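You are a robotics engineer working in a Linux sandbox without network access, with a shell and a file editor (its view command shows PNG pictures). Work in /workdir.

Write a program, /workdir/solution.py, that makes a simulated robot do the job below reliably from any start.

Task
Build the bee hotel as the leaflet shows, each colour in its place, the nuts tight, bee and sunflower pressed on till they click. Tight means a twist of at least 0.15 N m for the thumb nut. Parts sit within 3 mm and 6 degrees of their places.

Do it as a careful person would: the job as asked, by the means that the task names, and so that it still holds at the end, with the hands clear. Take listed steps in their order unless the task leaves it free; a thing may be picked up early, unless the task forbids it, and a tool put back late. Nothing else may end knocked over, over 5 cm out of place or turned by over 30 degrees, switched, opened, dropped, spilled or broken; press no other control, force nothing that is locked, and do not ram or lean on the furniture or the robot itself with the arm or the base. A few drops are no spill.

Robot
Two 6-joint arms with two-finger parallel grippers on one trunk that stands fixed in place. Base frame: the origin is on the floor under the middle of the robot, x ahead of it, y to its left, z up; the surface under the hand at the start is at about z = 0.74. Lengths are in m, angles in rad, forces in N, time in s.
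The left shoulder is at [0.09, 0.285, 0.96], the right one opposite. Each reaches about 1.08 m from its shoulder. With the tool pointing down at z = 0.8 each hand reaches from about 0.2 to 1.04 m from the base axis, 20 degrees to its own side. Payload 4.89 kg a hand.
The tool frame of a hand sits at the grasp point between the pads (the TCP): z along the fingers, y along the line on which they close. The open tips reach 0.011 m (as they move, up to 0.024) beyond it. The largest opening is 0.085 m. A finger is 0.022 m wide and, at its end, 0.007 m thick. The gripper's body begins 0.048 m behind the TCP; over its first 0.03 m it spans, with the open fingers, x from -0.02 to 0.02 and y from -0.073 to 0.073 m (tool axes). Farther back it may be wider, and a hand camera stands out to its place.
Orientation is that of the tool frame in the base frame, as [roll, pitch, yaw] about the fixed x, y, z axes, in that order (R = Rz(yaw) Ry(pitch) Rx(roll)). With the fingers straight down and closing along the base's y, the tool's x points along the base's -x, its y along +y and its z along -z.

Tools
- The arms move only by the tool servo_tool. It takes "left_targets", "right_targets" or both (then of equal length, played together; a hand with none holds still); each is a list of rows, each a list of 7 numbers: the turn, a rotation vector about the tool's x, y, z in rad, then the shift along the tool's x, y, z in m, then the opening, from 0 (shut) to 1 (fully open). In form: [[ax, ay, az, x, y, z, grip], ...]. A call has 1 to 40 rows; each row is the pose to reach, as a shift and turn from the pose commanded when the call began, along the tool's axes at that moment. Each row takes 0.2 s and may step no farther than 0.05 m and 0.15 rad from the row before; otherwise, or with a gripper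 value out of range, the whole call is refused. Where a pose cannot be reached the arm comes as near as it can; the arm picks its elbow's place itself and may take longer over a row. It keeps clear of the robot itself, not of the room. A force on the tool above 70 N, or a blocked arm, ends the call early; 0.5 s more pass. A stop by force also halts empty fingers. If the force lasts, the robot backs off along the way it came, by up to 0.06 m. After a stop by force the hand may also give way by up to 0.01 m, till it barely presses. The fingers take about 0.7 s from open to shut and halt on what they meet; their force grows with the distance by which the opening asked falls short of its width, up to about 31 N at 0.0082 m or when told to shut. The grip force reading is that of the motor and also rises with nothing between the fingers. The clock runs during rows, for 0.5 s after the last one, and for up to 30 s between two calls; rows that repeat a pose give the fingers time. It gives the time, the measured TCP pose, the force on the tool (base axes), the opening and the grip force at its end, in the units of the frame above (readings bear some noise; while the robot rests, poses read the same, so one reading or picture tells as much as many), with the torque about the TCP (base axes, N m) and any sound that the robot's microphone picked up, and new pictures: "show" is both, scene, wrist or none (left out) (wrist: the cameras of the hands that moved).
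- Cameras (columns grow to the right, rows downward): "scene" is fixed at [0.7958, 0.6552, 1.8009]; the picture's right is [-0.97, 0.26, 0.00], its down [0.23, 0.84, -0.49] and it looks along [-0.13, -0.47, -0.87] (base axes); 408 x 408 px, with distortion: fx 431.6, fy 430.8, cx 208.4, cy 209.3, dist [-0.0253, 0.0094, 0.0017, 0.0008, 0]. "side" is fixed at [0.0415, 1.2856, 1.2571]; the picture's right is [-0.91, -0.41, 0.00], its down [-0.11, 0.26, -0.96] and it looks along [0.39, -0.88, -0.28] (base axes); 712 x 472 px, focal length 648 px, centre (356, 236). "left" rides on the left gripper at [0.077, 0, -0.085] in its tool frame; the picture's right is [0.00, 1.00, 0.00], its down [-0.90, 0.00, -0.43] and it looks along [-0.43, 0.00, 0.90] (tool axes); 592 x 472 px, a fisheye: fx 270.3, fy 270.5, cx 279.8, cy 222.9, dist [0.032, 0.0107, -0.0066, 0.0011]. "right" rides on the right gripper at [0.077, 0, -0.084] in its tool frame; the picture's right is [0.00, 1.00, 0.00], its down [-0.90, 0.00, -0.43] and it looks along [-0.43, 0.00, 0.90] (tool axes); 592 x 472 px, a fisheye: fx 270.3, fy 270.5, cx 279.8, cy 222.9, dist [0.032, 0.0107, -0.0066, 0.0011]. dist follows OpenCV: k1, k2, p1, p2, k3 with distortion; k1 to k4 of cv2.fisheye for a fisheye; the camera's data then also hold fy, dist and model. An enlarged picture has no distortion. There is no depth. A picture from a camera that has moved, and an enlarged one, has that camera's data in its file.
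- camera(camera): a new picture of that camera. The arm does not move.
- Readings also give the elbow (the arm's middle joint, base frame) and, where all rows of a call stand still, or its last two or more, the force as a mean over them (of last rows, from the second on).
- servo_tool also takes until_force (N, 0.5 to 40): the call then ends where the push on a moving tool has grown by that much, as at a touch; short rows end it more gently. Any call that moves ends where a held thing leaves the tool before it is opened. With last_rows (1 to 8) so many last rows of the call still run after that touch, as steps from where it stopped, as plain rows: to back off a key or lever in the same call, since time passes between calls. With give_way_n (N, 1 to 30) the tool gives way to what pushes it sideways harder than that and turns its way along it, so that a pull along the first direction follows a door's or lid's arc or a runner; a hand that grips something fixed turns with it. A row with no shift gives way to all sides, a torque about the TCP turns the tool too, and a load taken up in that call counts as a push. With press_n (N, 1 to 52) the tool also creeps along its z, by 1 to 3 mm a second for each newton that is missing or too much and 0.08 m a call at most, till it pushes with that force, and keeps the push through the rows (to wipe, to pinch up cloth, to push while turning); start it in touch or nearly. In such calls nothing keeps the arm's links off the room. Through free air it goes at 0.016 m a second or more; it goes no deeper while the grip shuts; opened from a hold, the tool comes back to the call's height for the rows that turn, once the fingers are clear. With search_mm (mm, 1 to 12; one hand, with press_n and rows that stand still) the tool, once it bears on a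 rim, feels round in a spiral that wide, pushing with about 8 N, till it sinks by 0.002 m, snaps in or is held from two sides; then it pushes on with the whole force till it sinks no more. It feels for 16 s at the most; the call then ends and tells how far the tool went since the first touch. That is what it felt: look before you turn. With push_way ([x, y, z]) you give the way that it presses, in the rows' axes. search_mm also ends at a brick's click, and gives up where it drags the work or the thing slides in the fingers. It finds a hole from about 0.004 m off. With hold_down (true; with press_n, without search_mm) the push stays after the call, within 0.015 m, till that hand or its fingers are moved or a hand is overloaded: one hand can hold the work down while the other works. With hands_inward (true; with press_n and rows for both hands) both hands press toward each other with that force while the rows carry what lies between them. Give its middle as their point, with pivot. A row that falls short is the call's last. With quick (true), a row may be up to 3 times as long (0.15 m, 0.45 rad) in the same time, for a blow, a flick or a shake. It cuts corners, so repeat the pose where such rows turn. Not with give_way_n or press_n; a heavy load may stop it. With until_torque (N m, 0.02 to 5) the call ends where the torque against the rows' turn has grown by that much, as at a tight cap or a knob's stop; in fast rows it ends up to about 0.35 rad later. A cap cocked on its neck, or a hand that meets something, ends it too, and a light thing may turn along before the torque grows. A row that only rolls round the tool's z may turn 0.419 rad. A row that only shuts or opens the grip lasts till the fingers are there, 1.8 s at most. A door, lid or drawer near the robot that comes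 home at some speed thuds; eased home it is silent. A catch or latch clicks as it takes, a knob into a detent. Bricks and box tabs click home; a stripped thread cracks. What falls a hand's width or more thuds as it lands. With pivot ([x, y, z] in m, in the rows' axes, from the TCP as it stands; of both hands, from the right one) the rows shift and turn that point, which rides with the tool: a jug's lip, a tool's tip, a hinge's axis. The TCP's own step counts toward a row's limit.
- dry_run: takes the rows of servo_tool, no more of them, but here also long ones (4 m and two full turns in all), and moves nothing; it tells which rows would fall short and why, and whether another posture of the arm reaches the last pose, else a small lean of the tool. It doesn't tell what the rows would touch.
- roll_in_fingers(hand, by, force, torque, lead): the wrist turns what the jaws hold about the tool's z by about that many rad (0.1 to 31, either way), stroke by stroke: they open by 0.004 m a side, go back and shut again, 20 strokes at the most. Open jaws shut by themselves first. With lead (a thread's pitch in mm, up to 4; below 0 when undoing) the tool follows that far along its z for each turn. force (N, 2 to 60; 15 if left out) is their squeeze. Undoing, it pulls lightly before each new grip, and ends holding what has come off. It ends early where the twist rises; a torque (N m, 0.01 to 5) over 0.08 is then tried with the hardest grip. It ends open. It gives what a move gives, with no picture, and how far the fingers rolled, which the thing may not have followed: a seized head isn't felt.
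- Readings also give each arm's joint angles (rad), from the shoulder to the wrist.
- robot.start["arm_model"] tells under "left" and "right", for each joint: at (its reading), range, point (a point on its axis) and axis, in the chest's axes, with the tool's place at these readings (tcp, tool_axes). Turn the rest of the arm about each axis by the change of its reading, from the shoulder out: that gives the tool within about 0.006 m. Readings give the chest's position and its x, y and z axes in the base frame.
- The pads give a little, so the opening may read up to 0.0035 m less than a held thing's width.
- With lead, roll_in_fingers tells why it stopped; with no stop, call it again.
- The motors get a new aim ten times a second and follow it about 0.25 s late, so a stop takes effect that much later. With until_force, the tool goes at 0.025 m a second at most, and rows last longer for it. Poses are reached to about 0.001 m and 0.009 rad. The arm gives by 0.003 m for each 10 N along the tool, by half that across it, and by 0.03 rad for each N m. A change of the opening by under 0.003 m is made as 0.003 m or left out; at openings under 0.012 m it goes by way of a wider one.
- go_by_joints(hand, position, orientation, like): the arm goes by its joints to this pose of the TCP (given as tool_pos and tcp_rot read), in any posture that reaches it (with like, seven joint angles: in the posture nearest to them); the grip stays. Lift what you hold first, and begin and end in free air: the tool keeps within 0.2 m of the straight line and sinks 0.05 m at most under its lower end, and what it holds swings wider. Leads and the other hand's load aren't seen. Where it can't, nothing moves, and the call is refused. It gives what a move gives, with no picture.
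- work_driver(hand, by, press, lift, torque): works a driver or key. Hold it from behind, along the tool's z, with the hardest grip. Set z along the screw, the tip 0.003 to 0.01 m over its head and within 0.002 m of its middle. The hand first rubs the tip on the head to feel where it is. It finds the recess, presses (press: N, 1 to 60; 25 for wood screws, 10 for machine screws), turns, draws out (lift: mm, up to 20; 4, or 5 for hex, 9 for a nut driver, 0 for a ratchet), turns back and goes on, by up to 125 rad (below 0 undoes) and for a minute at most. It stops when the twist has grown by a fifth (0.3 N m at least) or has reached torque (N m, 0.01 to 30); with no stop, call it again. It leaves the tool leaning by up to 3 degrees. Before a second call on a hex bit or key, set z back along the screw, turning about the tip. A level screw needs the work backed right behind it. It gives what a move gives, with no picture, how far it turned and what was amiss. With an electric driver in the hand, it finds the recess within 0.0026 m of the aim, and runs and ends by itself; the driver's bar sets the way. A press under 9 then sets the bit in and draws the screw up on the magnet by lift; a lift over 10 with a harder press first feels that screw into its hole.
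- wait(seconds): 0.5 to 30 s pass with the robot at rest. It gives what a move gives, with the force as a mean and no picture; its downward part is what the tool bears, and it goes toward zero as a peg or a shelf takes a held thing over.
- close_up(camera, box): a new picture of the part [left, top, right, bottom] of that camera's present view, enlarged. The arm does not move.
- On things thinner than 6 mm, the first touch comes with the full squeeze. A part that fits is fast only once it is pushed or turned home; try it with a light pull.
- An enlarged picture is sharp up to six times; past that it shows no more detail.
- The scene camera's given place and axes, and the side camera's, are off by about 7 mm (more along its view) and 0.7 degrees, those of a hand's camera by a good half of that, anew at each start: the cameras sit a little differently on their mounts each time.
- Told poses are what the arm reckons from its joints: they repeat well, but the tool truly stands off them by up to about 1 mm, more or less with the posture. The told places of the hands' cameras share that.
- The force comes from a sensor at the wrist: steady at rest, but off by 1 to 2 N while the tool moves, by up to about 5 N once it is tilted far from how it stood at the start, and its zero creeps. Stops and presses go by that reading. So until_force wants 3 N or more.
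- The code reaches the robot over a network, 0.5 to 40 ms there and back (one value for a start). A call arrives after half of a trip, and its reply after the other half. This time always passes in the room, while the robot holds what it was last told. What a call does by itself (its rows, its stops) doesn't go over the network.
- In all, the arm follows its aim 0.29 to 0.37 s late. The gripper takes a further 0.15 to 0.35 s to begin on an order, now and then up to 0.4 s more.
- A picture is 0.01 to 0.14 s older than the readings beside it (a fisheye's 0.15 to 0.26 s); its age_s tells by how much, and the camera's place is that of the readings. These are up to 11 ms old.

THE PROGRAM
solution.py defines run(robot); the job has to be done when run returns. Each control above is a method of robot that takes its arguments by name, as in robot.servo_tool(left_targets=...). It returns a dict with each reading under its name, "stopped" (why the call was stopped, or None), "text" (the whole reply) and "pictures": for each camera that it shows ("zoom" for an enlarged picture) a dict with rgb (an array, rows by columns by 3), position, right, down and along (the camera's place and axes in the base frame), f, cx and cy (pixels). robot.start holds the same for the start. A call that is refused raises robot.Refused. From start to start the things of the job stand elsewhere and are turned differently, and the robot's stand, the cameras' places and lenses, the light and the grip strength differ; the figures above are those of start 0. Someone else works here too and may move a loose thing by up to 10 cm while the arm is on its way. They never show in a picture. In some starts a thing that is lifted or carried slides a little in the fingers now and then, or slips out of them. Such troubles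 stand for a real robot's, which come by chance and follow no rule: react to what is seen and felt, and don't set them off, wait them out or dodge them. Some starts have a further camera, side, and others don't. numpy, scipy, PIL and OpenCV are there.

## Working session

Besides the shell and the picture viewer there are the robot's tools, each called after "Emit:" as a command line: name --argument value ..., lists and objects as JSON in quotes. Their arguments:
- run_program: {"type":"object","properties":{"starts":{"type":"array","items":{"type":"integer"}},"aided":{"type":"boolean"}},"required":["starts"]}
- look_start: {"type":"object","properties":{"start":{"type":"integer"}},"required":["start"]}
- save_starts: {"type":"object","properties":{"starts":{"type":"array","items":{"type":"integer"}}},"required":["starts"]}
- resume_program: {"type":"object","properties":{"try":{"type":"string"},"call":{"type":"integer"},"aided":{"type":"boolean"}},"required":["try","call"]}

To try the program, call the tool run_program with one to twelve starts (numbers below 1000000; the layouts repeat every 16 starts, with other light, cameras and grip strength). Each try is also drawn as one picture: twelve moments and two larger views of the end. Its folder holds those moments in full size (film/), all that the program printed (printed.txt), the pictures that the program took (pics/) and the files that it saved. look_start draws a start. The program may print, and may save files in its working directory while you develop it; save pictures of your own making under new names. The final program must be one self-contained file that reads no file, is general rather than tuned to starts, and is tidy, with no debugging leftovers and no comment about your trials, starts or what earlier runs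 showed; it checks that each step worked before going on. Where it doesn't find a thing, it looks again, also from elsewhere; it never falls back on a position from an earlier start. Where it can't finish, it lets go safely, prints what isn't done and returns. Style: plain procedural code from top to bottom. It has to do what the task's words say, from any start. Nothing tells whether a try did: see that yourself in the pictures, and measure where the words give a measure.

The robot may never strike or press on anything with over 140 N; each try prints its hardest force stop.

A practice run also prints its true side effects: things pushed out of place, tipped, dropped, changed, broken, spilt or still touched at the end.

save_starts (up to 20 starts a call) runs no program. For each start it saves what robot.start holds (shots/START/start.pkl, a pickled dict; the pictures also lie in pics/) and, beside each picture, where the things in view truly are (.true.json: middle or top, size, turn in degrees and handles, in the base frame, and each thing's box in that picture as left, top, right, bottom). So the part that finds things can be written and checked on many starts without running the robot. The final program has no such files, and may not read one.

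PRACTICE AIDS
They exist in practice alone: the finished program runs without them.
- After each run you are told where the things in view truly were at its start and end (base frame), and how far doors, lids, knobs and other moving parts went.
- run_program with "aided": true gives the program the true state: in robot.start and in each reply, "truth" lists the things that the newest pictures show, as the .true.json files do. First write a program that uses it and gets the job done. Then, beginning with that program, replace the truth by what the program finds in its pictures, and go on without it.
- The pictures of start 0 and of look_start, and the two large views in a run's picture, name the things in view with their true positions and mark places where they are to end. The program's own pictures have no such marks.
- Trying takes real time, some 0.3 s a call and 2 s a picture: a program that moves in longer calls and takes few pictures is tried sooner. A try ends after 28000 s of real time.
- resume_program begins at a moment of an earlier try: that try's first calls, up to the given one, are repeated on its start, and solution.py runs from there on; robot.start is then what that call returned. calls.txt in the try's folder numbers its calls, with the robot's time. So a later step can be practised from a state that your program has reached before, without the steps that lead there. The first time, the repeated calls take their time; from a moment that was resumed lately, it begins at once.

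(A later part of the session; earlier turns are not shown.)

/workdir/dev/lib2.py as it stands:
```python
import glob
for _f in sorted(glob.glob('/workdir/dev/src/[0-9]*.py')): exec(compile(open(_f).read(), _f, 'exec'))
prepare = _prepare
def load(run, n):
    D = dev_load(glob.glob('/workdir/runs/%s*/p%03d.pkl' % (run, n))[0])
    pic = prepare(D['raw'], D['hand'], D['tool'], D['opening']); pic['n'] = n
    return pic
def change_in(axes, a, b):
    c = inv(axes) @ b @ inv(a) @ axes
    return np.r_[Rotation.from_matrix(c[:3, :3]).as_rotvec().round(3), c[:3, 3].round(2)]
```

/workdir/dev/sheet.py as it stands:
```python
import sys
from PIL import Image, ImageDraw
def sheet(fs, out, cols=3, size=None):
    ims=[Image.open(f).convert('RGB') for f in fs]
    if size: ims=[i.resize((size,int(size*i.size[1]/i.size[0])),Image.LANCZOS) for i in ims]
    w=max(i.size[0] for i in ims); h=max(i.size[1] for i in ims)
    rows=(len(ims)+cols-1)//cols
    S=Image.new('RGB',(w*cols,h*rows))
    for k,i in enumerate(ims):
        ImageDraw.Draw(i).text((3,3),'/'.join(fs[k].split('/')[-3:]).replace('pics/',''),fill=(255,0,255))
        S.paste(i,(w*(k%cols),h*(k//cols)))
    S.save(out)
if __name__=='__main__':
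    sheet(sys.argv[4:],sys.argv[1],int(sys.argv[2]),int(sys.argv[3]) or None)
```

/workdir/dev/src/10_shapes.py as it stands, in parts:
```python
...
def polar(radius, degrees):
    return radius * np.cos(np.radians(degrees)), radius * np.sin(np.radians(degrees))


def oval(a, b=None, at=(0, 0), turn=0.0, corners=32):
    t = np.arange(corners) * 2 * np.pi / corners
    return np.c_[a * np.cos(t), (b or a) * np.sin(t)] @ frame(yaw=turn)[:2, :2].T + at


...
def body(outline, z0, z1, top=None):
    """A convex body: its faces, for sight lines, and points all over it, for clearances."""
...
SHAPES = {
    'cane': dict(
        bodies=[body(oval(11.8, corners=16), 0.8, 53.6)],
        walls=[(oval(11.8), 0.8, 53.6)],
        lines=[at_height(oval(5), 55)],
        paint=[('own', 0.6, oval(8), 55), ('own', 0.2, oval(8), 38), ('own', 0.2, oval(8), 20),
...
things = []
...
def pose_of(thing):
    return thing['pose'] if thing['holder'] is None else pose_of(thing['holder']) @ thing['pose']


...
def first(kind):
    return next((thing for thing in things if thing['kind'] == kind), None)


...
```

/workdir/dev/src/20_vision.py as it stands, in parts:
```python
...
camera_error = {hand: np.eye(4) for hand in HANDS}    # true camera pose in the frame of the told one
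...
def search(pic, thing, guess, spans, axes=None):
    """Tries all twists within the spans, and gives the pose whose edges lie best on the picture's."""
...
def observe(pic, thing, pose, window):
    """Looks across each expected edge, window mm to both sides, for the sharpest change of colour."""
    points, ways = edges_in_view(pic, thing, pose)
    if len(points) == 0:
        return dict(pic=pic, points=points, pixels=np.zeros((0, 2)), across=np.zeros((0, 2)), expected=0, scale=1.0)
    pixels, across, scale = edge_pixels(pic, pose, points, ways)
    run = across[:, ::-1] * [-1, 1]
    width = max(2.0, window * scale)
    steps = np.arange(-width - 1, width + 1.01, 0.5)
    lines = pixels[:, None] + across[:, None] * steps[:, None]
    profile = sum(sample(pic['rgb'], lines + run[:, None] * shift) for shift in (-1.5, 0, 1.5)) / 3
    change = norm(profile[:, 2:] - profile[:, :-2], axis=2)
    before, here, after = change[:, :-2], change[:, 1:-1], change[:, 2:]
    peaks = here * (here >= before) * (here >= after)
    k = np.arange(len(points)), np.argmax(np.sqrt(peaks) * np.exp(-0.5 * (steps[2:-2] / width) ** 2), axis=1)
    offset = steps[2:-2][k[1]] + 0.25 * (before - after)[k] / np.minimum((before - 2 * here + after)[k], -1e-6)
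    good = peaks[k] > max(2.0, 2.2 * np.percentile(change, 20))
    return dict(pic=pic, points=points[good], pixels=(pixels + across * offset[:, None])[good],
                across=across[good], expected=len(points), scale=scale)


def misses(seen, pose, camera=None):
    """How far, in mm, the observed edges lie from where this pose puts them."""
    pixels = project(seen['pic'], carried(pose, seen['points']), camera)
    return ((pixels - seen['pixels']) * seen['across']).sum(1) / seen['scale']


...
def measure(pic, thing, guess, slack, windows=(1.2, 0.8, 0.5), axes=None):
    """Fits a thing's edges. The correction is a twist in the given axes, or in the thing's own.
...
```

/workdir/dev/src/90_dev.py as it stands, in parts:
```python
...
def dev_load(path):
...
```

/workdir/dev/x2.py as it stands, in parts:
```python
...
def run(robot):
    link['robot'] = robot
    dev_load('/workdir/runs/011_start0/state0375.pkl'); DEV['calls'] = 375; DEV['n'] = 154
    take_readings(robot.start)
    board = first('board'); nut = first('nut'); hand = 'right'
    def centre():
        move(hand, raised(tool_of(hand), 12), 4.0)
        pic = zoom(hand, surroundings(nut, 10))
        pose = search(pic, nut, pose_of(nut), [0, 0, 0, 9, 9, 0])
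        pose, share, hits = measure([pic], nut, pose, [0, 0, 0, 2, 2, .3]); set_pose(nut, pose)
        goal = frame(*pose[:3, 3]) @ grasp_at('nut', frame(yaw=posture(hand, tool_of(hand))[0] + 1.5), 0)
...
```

Emit:
run_program --starts '[1]'

```text
start 1: the program crashed; ended at 302 s after 202 calls; force stops 0; side effects: none; picture: runs/017_start1/film.png
truly, at the start (base frame, m): hexagon back board middle [0.736, -0.084, 0.785], turned -108.0 degrees; brown bamboo cane middle [0.847, 0.102, 0.767], turned -25.0 degrees; beige bamboo cane middle [0.951, 0.268, 0.767], turned 29.0 degrees; green bamboo cane middle [0.807, 0.231, 0.767], turned -48.0 degrees; beige bamboo cane middle [0.724, 0.289, 0.767], turned -85.0 degrees; green bamboo cane middle [0.587, 0.101, 0.767], turned 112.0 degrees; beige bamboo cane middle [0.85, 0.279, 0.767], turned 94.0 degrees; green bamboo cane middle [0.788, 0.373, 0.767], turned 150.0 degrees; yellow wall slat middle [0.682, 0.11, 0.781], turned -90.0 degrees; yellow wall slat middle [0.724, 0.11, 0.781], turned -90.0 degrees; yellow wall slat middle [0.766, 0.11, 0.781], turned -90.0 degrees; white wall slat middle [0.719, -0.324, 0.781], turned -67.0 degrees; white wall slat middle [0.758, -0.308, 0.781], turned -67.0 degrees; white wall slat middle [0.797, -0.292, 0.781], turned -67.0 degrees; hexagon rim middle [0.909, -0.552, 0.747], turned 90.0 degrees; thumb nut middle [0.624, 0.251, 0.747], turned 99.0 degrees
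truly, at the end (base frame, m): hexagon back board middle [0.804, -0.058, 0.785], turned 154.0 degrees; brown bamboo cane middle [0.847, 0.102, 0.767], turned -25.0 degrees; beige bamboo cane middle [0.951, 0.268, 0.767], turned 29.0 degrees; green bamboo cane middle [0.807, 0.231, 0.767], turned -48.0 degrees; beige bamboo cane middle [0.724, 0.289, 0.767], turned -85.0 degrees; green bamboo cane middle [0.587, 0.101, 0.767], turned 112.0 degrees; beige bamboo cane middle [0.85, 0.279, 0.767], turned 94.0 degrees; green bamboo cane middle [0.788, 0.373, 0.767], turned 150.0 degrees; yellow wall slat middle [0.682, 0.11, 0.781], turned -90.0 degrees; yellow wall slat middle [0.724, 0.11, 0.781], turned -90.0 degrees; yellow wall slat middle [0.766, 0.11, 0.781], turned -90.0 degrees; white wall slat middle [0.719, -0.324, 0.781], turned -67.0 degrees; white wall slat middle [0.758, -0.308, 0.781], turned -67.0 degrees; white wall slat middle [0.797, -0.292, 0.781], turned -67.0 degrees; hexagon rim middle [0.909, -0.552, 0.747], turned 90.0 degrees; thumb nut middle [0.782, -0.101, 0.828], turned 73.0 degrees
phase -0.003 (1.3)
   roll 0.80 T 0.03 w 25.6 z 847.2 F 8.6  phase -0.000 (1.3)
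   roll 0.70 T 0.07 w 25.6 z 847.2 F 8.7  phase 0.002 (1.3)
   roll 0.60 T 0.12 w 25.6 z 847.2 F 8.8  phase 0.004 (1.2)
   roll 0.50 T 0.16 w 25.6 z 847.2 F 7.4  phase 0.001 (1.3)
   roll 0.41 T 0.18 w 25.6 z 847.2 F 10.5  phase 0.003 (1.3)
   roll 0.31 T 0.23 w 25.6 z 847.2 F 8.4  phase -0.003 (1.2)
   roll 0.20 T 0.35 w 26.0 z 846.9 F 7.9  phase -0.041 (1.0)
   roll 0.11 T 0.28 w 26.0 z 846.7 F 8.7  phase -0.084 (0.9)
   roll 0.01 T 0.14 w 26.0 z 846.2 F 9.3  phase 0.063 (1.0)
   roll -0.10 T 0.06 w 25.6 z 845.5 F 7.3  phase -0.036 (1.0)
   roll -0.20 T 0.25 w 24.8 z 845.2 F 8.0  phase 0.124 (0.8)
   roll -0.30 T 0.32 w 25.2 z 845.0 F 9.2  phase 0.087 (0.9)
   roll -0.40 T 0.28 w 25.2 z 844.7 F 7.3  phase 0.064 (0.9)
   roll -0.49 T 0.36 w 25.2 z 844.5 F 8.9  phase 0.052 (1.0)
   roll -0.59 T 0.38 w 25.6 z 844.4 F 8.6  phase 0.041 (1.0)
   roll -0.70 T 0.41 w 25.6 z 844.3 F 8.9  phase 0.033 (1.1)
   roll -0.79 T 0.36 w 25.6 z 844.1 F 9.8  phase 0.016 (1.1)
   roll -0.89 T 0.31 w 25.6 z 843.9 F 10.0  phase -0.008 (1.0)
   roll -0.99 T 0.20 w 25.6 z 843.6 F 7.4  phase -0.051 (0.9)
   roll -1.10 T 0.24 w 26.0 z 843.3 F 8.3  phase -0.124 (0.9)
   roll -1.20 T 0.16 w 25.6 z 842.8 F 6.7  phase 0.036 (0.9)
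   roll -1.30 T 0.08 w 25.2 z 842.2 F 7.9  phase -0.062 (1.0)
   roll -1.39 T 0.33 w 25.2 z 841.8 F 7.8  phase 0.110 (0.9)
   roll -1.49 T 0.25 w 25.2 z 841.6 F 7.5  phase 0.067 (1.0)
   roll -1.59 T 0.39 w 25.2 z 841.5 F 8.4  phase 0.051 (1.1)
   roll -1.69 T 0.29 w 25.2 z 841.3 F 6.0  phase 0.042 (1.2)
   roll -1.80 T 0.35 w 25.2 z 841.2 F 6.9  phase 0.037 (1.4)
   roll -1.89 T 0.38 w 25.6 z 841.2 F 8.8  phase 0.017 (1.1)
   roll -1.99 T 0.38 w 25.6 z 840.9 F 8.6  phase -0.015 (1.3)
   roll -2.10 T 0.27 w 25.6 z 840.3 F 8.2  phase -0.107 (0.9)
  hotel share 0.14 hits 78 [7.93 0.69 0.23] 0.7 [-0.0001  0.0001]
      (v077 call 202)
Traceback (most recent call last):
  File "solution.py", line 1564, in run
    let_go(hand, nut); measure_hotel(hand); height_over_place(hand, nut)
                       ~~~~~~~~~~~~~^^^^^^
  File "solution.py", line 1083, in measure_hotel
    raise Missing('the board is not where it was')
<run_path>.Missing: the board is not where it was
```

```bash
cd /workdir/runs; sed -n '/^pick/,$p' 017_start1/printed.txt | grep -v '(v[0-9]' | cut -c1-170
```

```text
pick nut right 0.0 1.4 True [622. 252.]
  locate nut score 1.00 share 0.99 hits 69 [ 1.9  -0.94 -0.51] 0.0
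  locate nut score 1.00 share 0.97 hits 68 [ 0.07 -0.05  0.01] 0.0
  shut 25.6 44.1 [ 0.1  0.3 -0.2] [ 0.32 -0.1  -0.35]
  in hand share 1.00 hits 51 [-0.41 -0.01  0.24] [-0.0001  0.0116  0.    ]
  hotel share 0.97 hits 400 [ 2.54  0.45 -0.18] -0.06 [-0.0015  0.0004]
  lowered False [ 0.11  0.33 13.04] [ 0.4  0.6 -1.2]
    [call 66] stopped: stopped in row 8 (right hand): touch
  lowered True [-0.39 -0.12  5.04] [0.7 0.8 0.3]
stroke 0 total 4.0 165.3 None [-0.14, -0.05, -0.01] [ 0.9  1.  -3.8] [781.9 -98.7 852.5] 25.2
stroke 1 total 9.0 175.9 None [-0.16, -0.11, 0.0] [ 0.4  1.8 -0.6] [781.6 -99.  852.1] 26.0
stroke 2 total 14.0 187.7 None [-0.13, -0.09, -0.01] [ 0.7  0.3 -1. ] [781.5 -99.2 851.7] 25.6
stroke 3 total 19.0 199.3 None [-0.25, -0.08, 0.01] [ 0.9  0.5 -0.8] [781.9 -99.1 850.1] 25.6
stroke 4 total 24.0 210.0 None [-0.22, -0.07, -0.04] [-0.7  0.4  0.1] [780.9 -98.7 849.4] 25.6
stroke 5 total 29.0 220.7 None [-0.18, 0.02, 0.01] [ 0.7  0.8 -0.5] [781.8 -98.7 848.7] 25.6
stroke 6 total 34.0 232.1 None [-0.21, 0.01, -0.02] [ 1.1  0.4 -0.6] [781.7 -99.3 848.3] 26.0
stroke 7 total 36.0 242.0 None [-0.26, -0.05, -0.03] [ 0.9  0.  -0.6] [781.7 -98.7 847.4] 25.2
  [state at call 106]
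   roll 2.40 T 0.03 w 25.6 z 847.8 F 8.5  phase -0.026 (1.2)
   roll 2.30 T 0.02 w 25.6 z 847.7 F 8.9  phase -0.015 (1.1)
   roll 2.20 T 0.00 w 25.6 z 847.7 F 8.8  phase -0.020 (1.1)
   roll 2.10 T 0.02 w 25.6 z 847.7 F 9.0  phase -0.019 (1.3)
   roll 2.00 T 0.02 w 25.6 z 847.7 F 9.2  phase -0.014 (1.4)
   roll 1.90 T 0.02 w 25.6 z 847.7 F 8.3  phase -0.014 (1.4)
   roll 1.80 T 0.02 w 25.6 z 847.6 F 7.6  phase -0.011 (1.3)
   roll 1.70 T 0.04 w 25.6 z 847.6 F 10.0  phase -0.012 (1.4)
   roll 1.60 T 0.00 w 25.6 z 847.6 F 9.0  phase -0.011 (1.4)
   roll 1.50 T 0.01 w 25.6 z 847.6 F 8.5  phase -0.014 (1.4)
   roll 1.40 T 0.01 w 25.6 z 847.5 F 8.5  phase -0.015 (1.4)
   roll 1.30 T 0.01 w 25.6 z 847.5 F 8.9  phase -0.011 (1.2)
   roll 1.20 T 0.01 w 25.6 z 847.5 F 8.6  phase -0.011 (1.1)
   roll 1.10 T -0.03 w 25.6 z 847.4 F 8.4  phase -0.007 (1.2)
   roll 1.00 T 0.03 w 25.6 z 847.4 F 10.4  phase -0.003 (1.2)
   roll 0.90 T 0.01 w 25.6 z 847.3 F 8.7  phase -0.003 (1.3)
   roll 0.80 T 0.03 w 25.6 z 847.2 F 8.6  phase -0.000 (1.3)
   roll 0.70 T 0.07 w 25.6 z 847.2 F 8.7  phase 0.002 (1.3)
   roll 0.60 T 0.12 w 25.6 z 847.2 F 8.8  phase 0.004 (1.2)
   roll 0.50 T 0.16 w 25.6 z 847.2 F 7.4  phase 0.001 (1.3)
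   roll 0.41 T 0.18 w 25.6 z 847.2 F 10.5  phase 0.003 (1.3)
   roll 0.31 T 0.23 w 25.6 z 847.2 F 8.4  phase -0.003 (1.2)
   roll 0.20 T 0.35 w 26.0 z 846.9 F 7.9  phase -0.041 (1.0)
   roll 0.11 T 0.28 w 26.0 z 846.7 F 8.7  phase -0.084 (0.9)
   roll 0.01 T 0.14 w 26.0 z 846.2 F 9.3  phase 0.063 (1.0)
   roll -0.10 T 0.06 w 25.6 z 845.5 F 7.3  phase -0.036 (1.0)
   roll -0.20 T 0.25 w 24.8 z 845.2 F 8.0  phase 0.124 (0.8)
   roll -0.30 T 0.32 w 25.2 z 845.0 F 9.2  phase 0.087 (0.9)
   roll -0.40 T 0.28 w 25.2 z 844.7 F 7.3  phase 0.064 (0.9)
   roll -0.49 T 0.36 w 25.2 z 844.5 F 8.9  phase 0.052 (1.0)
   roll -0.59 T 0.38 w 25.6 z 844.4 F 8.6  phase 0.041 (1.0)
   roll -0.70 T 0.41 w 25.6 z 844.3 F 8.9  phase 0.033 (1.1)
   roll -0.79 T 0.36 w 25.6 z 844.1 F 9.8  phase 0.016 (1.1)
   roll -0.89 T 0.31 w 25.6 z 843.9 F 10.0  phase -0.008 (1.0)
   roll -0.99 T 0.20 w 25.6 z 843.6 F 7.4  phase -0.051 (0.9)
   roll -1.10 T 0.24 w 26.0 z 843.3 F 8.3  phase -0.124 (0.9)
   roll -1.20 T 0.16 w 25.6 z 842.8 F 6.7  phase 0.036 (0.9)
   roll -1.30 T 0.08 w 25.2 z 842.2 F 7.9  phase -0.062 (1.0)
   roll -1.39 T 0.33 w 25.2 z 841.8 F 7.8  phase 0.110 (0.9)
   roll -1.49 T 0.25 w 25.2 z 841.6 F 7.5  phase 0.067 (1.0)
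   roll -1.59 T 0.39 w 25.2 z 841.5 F 8.4  phase 0.051 (1.1)
   roll -1.69 T 0.29 w 25.2 z 841.3 F 6.0  phase 0.042 (1.2)
   roll -1.80 T 0.35 w 25.2 z 841.2 F 6.9  phase 0.037 (1.4)
   roll -1.89 T 0.38 w 25.6 z 841.2 F 8.8  phase 0.017 (1.1)
   roll -1.99 T 0.38 w 25.6 z 840.9 F 8.6  phase -0.015 (1.3)
   roll -2.10 T 0.27 w 25.6 z 840.3 F 8.2  phase -0.107 (0.9)
  hotel share 0.14 hits 78 [7.93 0.69 0.23] 0.7 [-0.0001  0.0001]
Traceback (most recent call last):
  File "solution.py", line 1564, in run
    let_go(hand, nut); measure_hotel(hand); height_over_place(hand, nut)
                       ~~~~~~~~~~~~~^^^^^^
  File "solution.py", line 1083, in measure_hotel
    raise Missing('the board is not where it was')
<run_path>.Missing: the board is not where it was
```

```bash
cd /workdir
grep -B7 -A3 'lowered True.* \(10\.6\|6\.92\|9\.01\)' runs/016_start13/printed.txt | grep -v 'touch' | paste -sd' ' | sed 's/  */ /g; s/ in hand/\nin hand/g; s/ hotel/\nhotel/g; s/ lowered/\n   lowered/g' | cut -c1-150; grep -A30 'pick white' runs/016_start13/printed.txt | grep 'pick\|lowered True\|fitted'; cd runs; python3 ../dev/sheet.py ../pics/fl.png 4 400 016_start1/v16[1235].jpg 016_start13/v16[0124].jpg
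```

```text
 shut 10.0 25.9 [-0.4 -0.2 0.7] [-0.57 0.27 -0.34]
in hand share 0.96 hits 68 [ 0.24 -0.12 0.21] [ 0.001 -0.0053 -0.0012] (v106 call 296)
hotel share 0.90 hits 683 [ 0.02 -0.12 -0.09] 0.12 [-0.0052 -0.0002] (v107 call 297)
   lowered False [-1.04 -0.05 69.2 ] [-0.3 0. 0.2]
   lowered True [ 1.12 0.54 10.6 ] [-0.5 -0.2 1. ]
in hand share 1.00 hits 27 [-0.35 0.14 0.13] [ 0.0001 -0.0118 0.0014] (v108 call 301)
hotel share 0.81 hits 466 [-0.26 -0.09 0.15] 0.15 [-0.0054 0.0004] (v109 call 302)
   lowered False [ 0.59 -0.19 18.31] [ 0.1 -0.7 -0.9]
   lowered True [-0.39 -0.02 6.92] [-0.2 -0.4 0.4]
in hand share 1.00 hits 25 [ 0.34 0.09 -0.26] [-0. 0.0176 0.0005] (v110 call 306)
hotel share 0.84 hits 460 [0.02 0.17 0.16] 0.04 [-0.0051 0.0001] (v111 call 307)
   lowered False [ 0.28 -0.22 15.71] [-0.5 -0.9 0. ]
   lowered True [ 0.06 -0.13 9.01] [-0.3 -1.4 1. ]
in hand share 1.00 hits 25 [-0.05 -0. 0.04] [-0.0001 0.0026 -0.0005] (v112 call 311)
hotel share 0.87 hits 466 [ 0.1 -0.11 -0.22] 0.01 [-0.0053 0. ]
pick white slat right 0.0 4.1 True [ 701. -241.]
  lowered True [ 0.03 -0.34  0.1 ] [0.2 0.4 1.6]
  fitted share 1.00 hits 56 [-0.04 -0.08  0.27]
pick white slat right 0.0 4.4 True [ 740. -255.]
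  lowered True [ 0.51 -0.43  0.93] [-0.6 -0.4  1.6]
  fitted share 1.00 hits 57 [ 0.28 -0.01  1.22]
pick white slat right 0.0 3.9 True [ 779. -269.]
  lowered True [ 1.12  0.54 10.6 ] [-0.5 -0.2  1. ]
  lowered True [-0.39 -0.02  6.92] [-0.2 -0.4  0.4]
  lowered True [ 0.06 -0.13  9.01] [-0.3 -1.4  1. ]
```

View /workdir/pics/fl.png

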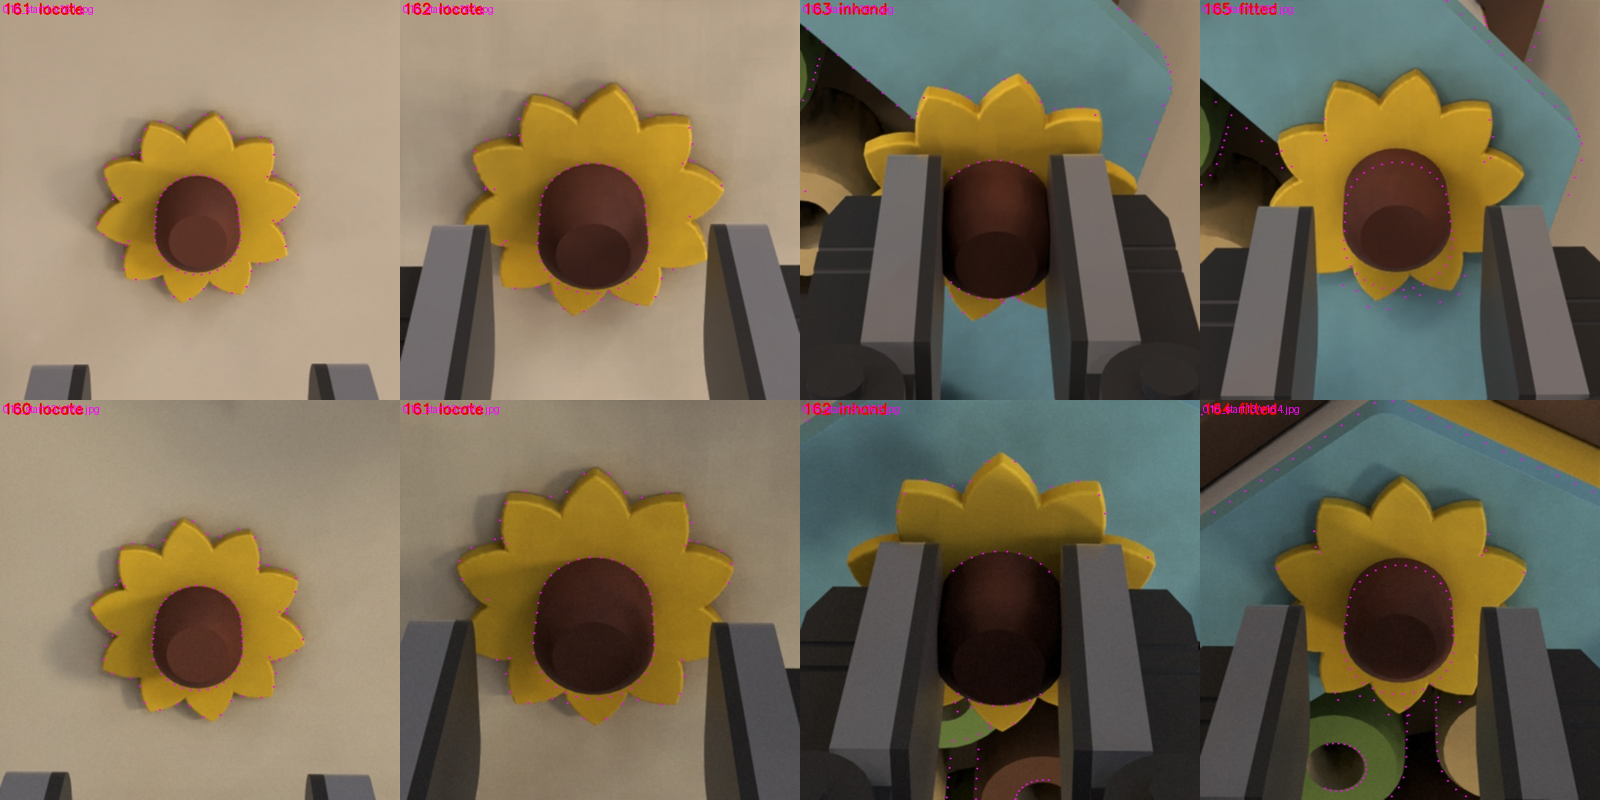

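```bash
cd /workdir/dev; cat > t6.py <<'EOF'
exec(open('lib2.py').read())
from scipy.optimize import minimize
def dev_show(*a): pass
S = []
for run_, n in (('016_start1/', 161), ('016_start1/', 162), ('016_start13/', 160), ('016_start13/', 161), ('011_start0/', 155), ('011_start0/', 156)):
    pic = load(run_[:-1] if 0 else run_.rstrip('/') + '[!0-9]' * 0, n) if 0 else None
    D = dev_load('/workdir/runs/%sp%03d.pkl' % (run_, n)); pic = prepare(D['raw'], D['hand'], D['tool'], D['opening'])
    f = first('sunflower'); p = search(pic, f, pose_of(f), [0, 0, .35, 5, 5, 0]); p, sh, h = measure(pic, f, p, [0, 0, .1, 2, 2, .1]); print(n, sh, h)
    S.append((pic, p, dict(camera_error)))
things[:] = [f]
def model(v):
    P = np.array([polar(r, a + b) for a in range(0, 360, 36) for r, b in ((v[0], 0), (v[1], 10.5), (v[2], 18), (v[1], 25.5))])
    SHAPES['sunflower']['walls'] = [(P, v[3], v[4]), (oval(v[5]), v[6], v[7])]
    SHAPES['sunflower']['bodies'] = [body(oval(v[2], corners=10, turn=np.pi / 10), v[3], v[4]), body(oval(v[5], corners=16), v[6], v[7])]
def cost(v, show=False):
    model(v); c = 0
    for pic, p, ce in S:
        camera_error.update(ce)
        q, sh, h = measure(pic, f, p, [0, 0, .1, 2, 2, 0], (.8,)); o = observe(pic, f, q, .7); m = misses(o, q)
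        c += (np.log1p((m / .15) ** 2).sum() + 2.5 * (o['expected'] - len(m))) / o['expected']
        if show: print('%.2f' % sh, change_in(q, q, measure(pic, f, q, [0, 0, .1, 4, 4, 6], (1, .8, .8, .5))[0])[3:])
    return c / len(S)
v = np.array([18.7, 17, 14.3, 0, 3.3, 7.5, 3.3, 13.4]); print(cost(v, True))
for step in (.4, .2, .1):
    for _ in range(2):
        for k in range(8):
            v = min((v + d * step * np.eye(8)[k] for d in (0, -1, 1)), key=cost)
print(v.round(2), cost(v, True))
EOF
python3 t6.py
```

```text
161 0.9021739130434783 83
162 0.85 68
160 0.8260869565217391 76
161 0.8 64
155 0.8152173913043478 75
156 0.7654320987654321 62
0.96 [ 0.43  0.47 -1.5 ]
0.96 [ 0.66  0.67 -1.71]
0.95 [ 0.9  -0.15 -2.25]
0.97 [ 0.83 -0.02 -1.53]
0.97 [ 0.66 -0.15 -1.66]
0.93 [ 0.63 -0.01 -1.15]
0.8313064356606944
0.92 [-0.08 -0.11  0.28]
0.92 [-0.04 -0.05  0.06]
0.91 [ 0.14 -0.04 -0.38]
0.99 [-0.03  0.    0.05]
0.91 [-0.01 -0.01 -0.02]
0.99 [-0.    0.01 -0.01]
[18.8 16.6 13.9  0.8  4.   7.5  4.1 12.9] 0.2772519819452045
```

```bash
cd /workdir; ls dev dev/src; wc -l dev/src/*
```

```text
dev:
base.py
build.sh
c1.py
data.py
dg.py
layout0.pkl
layout1.pkl
layout10.pkl
layout11.pkl
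layout12.pkl
layout13.pkl
layout14.pkl
layout15.pkl
layout2.pkl
layout3.pkl
layout4.pkl
layout5.pkl
layout6.pkl
layout7.pkl
layout8.pkl
layout9.pkl
lib.py
lib2.py
m1.py
m2.py
m3.py
m4.py
m5.py
m6.py
meas.py
par.pkl
par2.pkl
sheet.py
src
src_old1
t1.py
t2.py
t3.py
t4.py
t5.py
t6.py
x1.py
x2.py
x3.py

dev/src:
10_shapes.py
20_vision.py
30_arms.py
40_plan.py
45_leaflet.py
50_look.py
60_handle.py
70_fit.py
80_run.py
90_dev.py
  231 dev/src/10_shapes.py
  337 dev/src/20_vision.py
  199 dev/src/30_arms.py
  127 dev/src/40_plan.py
   18 dev/src/45_leaflet.py
  207 dev/src/50_look.py
  113 dev/src/60_handle.py
  165 dev/src/70_fit.py
   80 dev/src/80_run.py
   49 dev/src/90_dev.py
 1526 total
```

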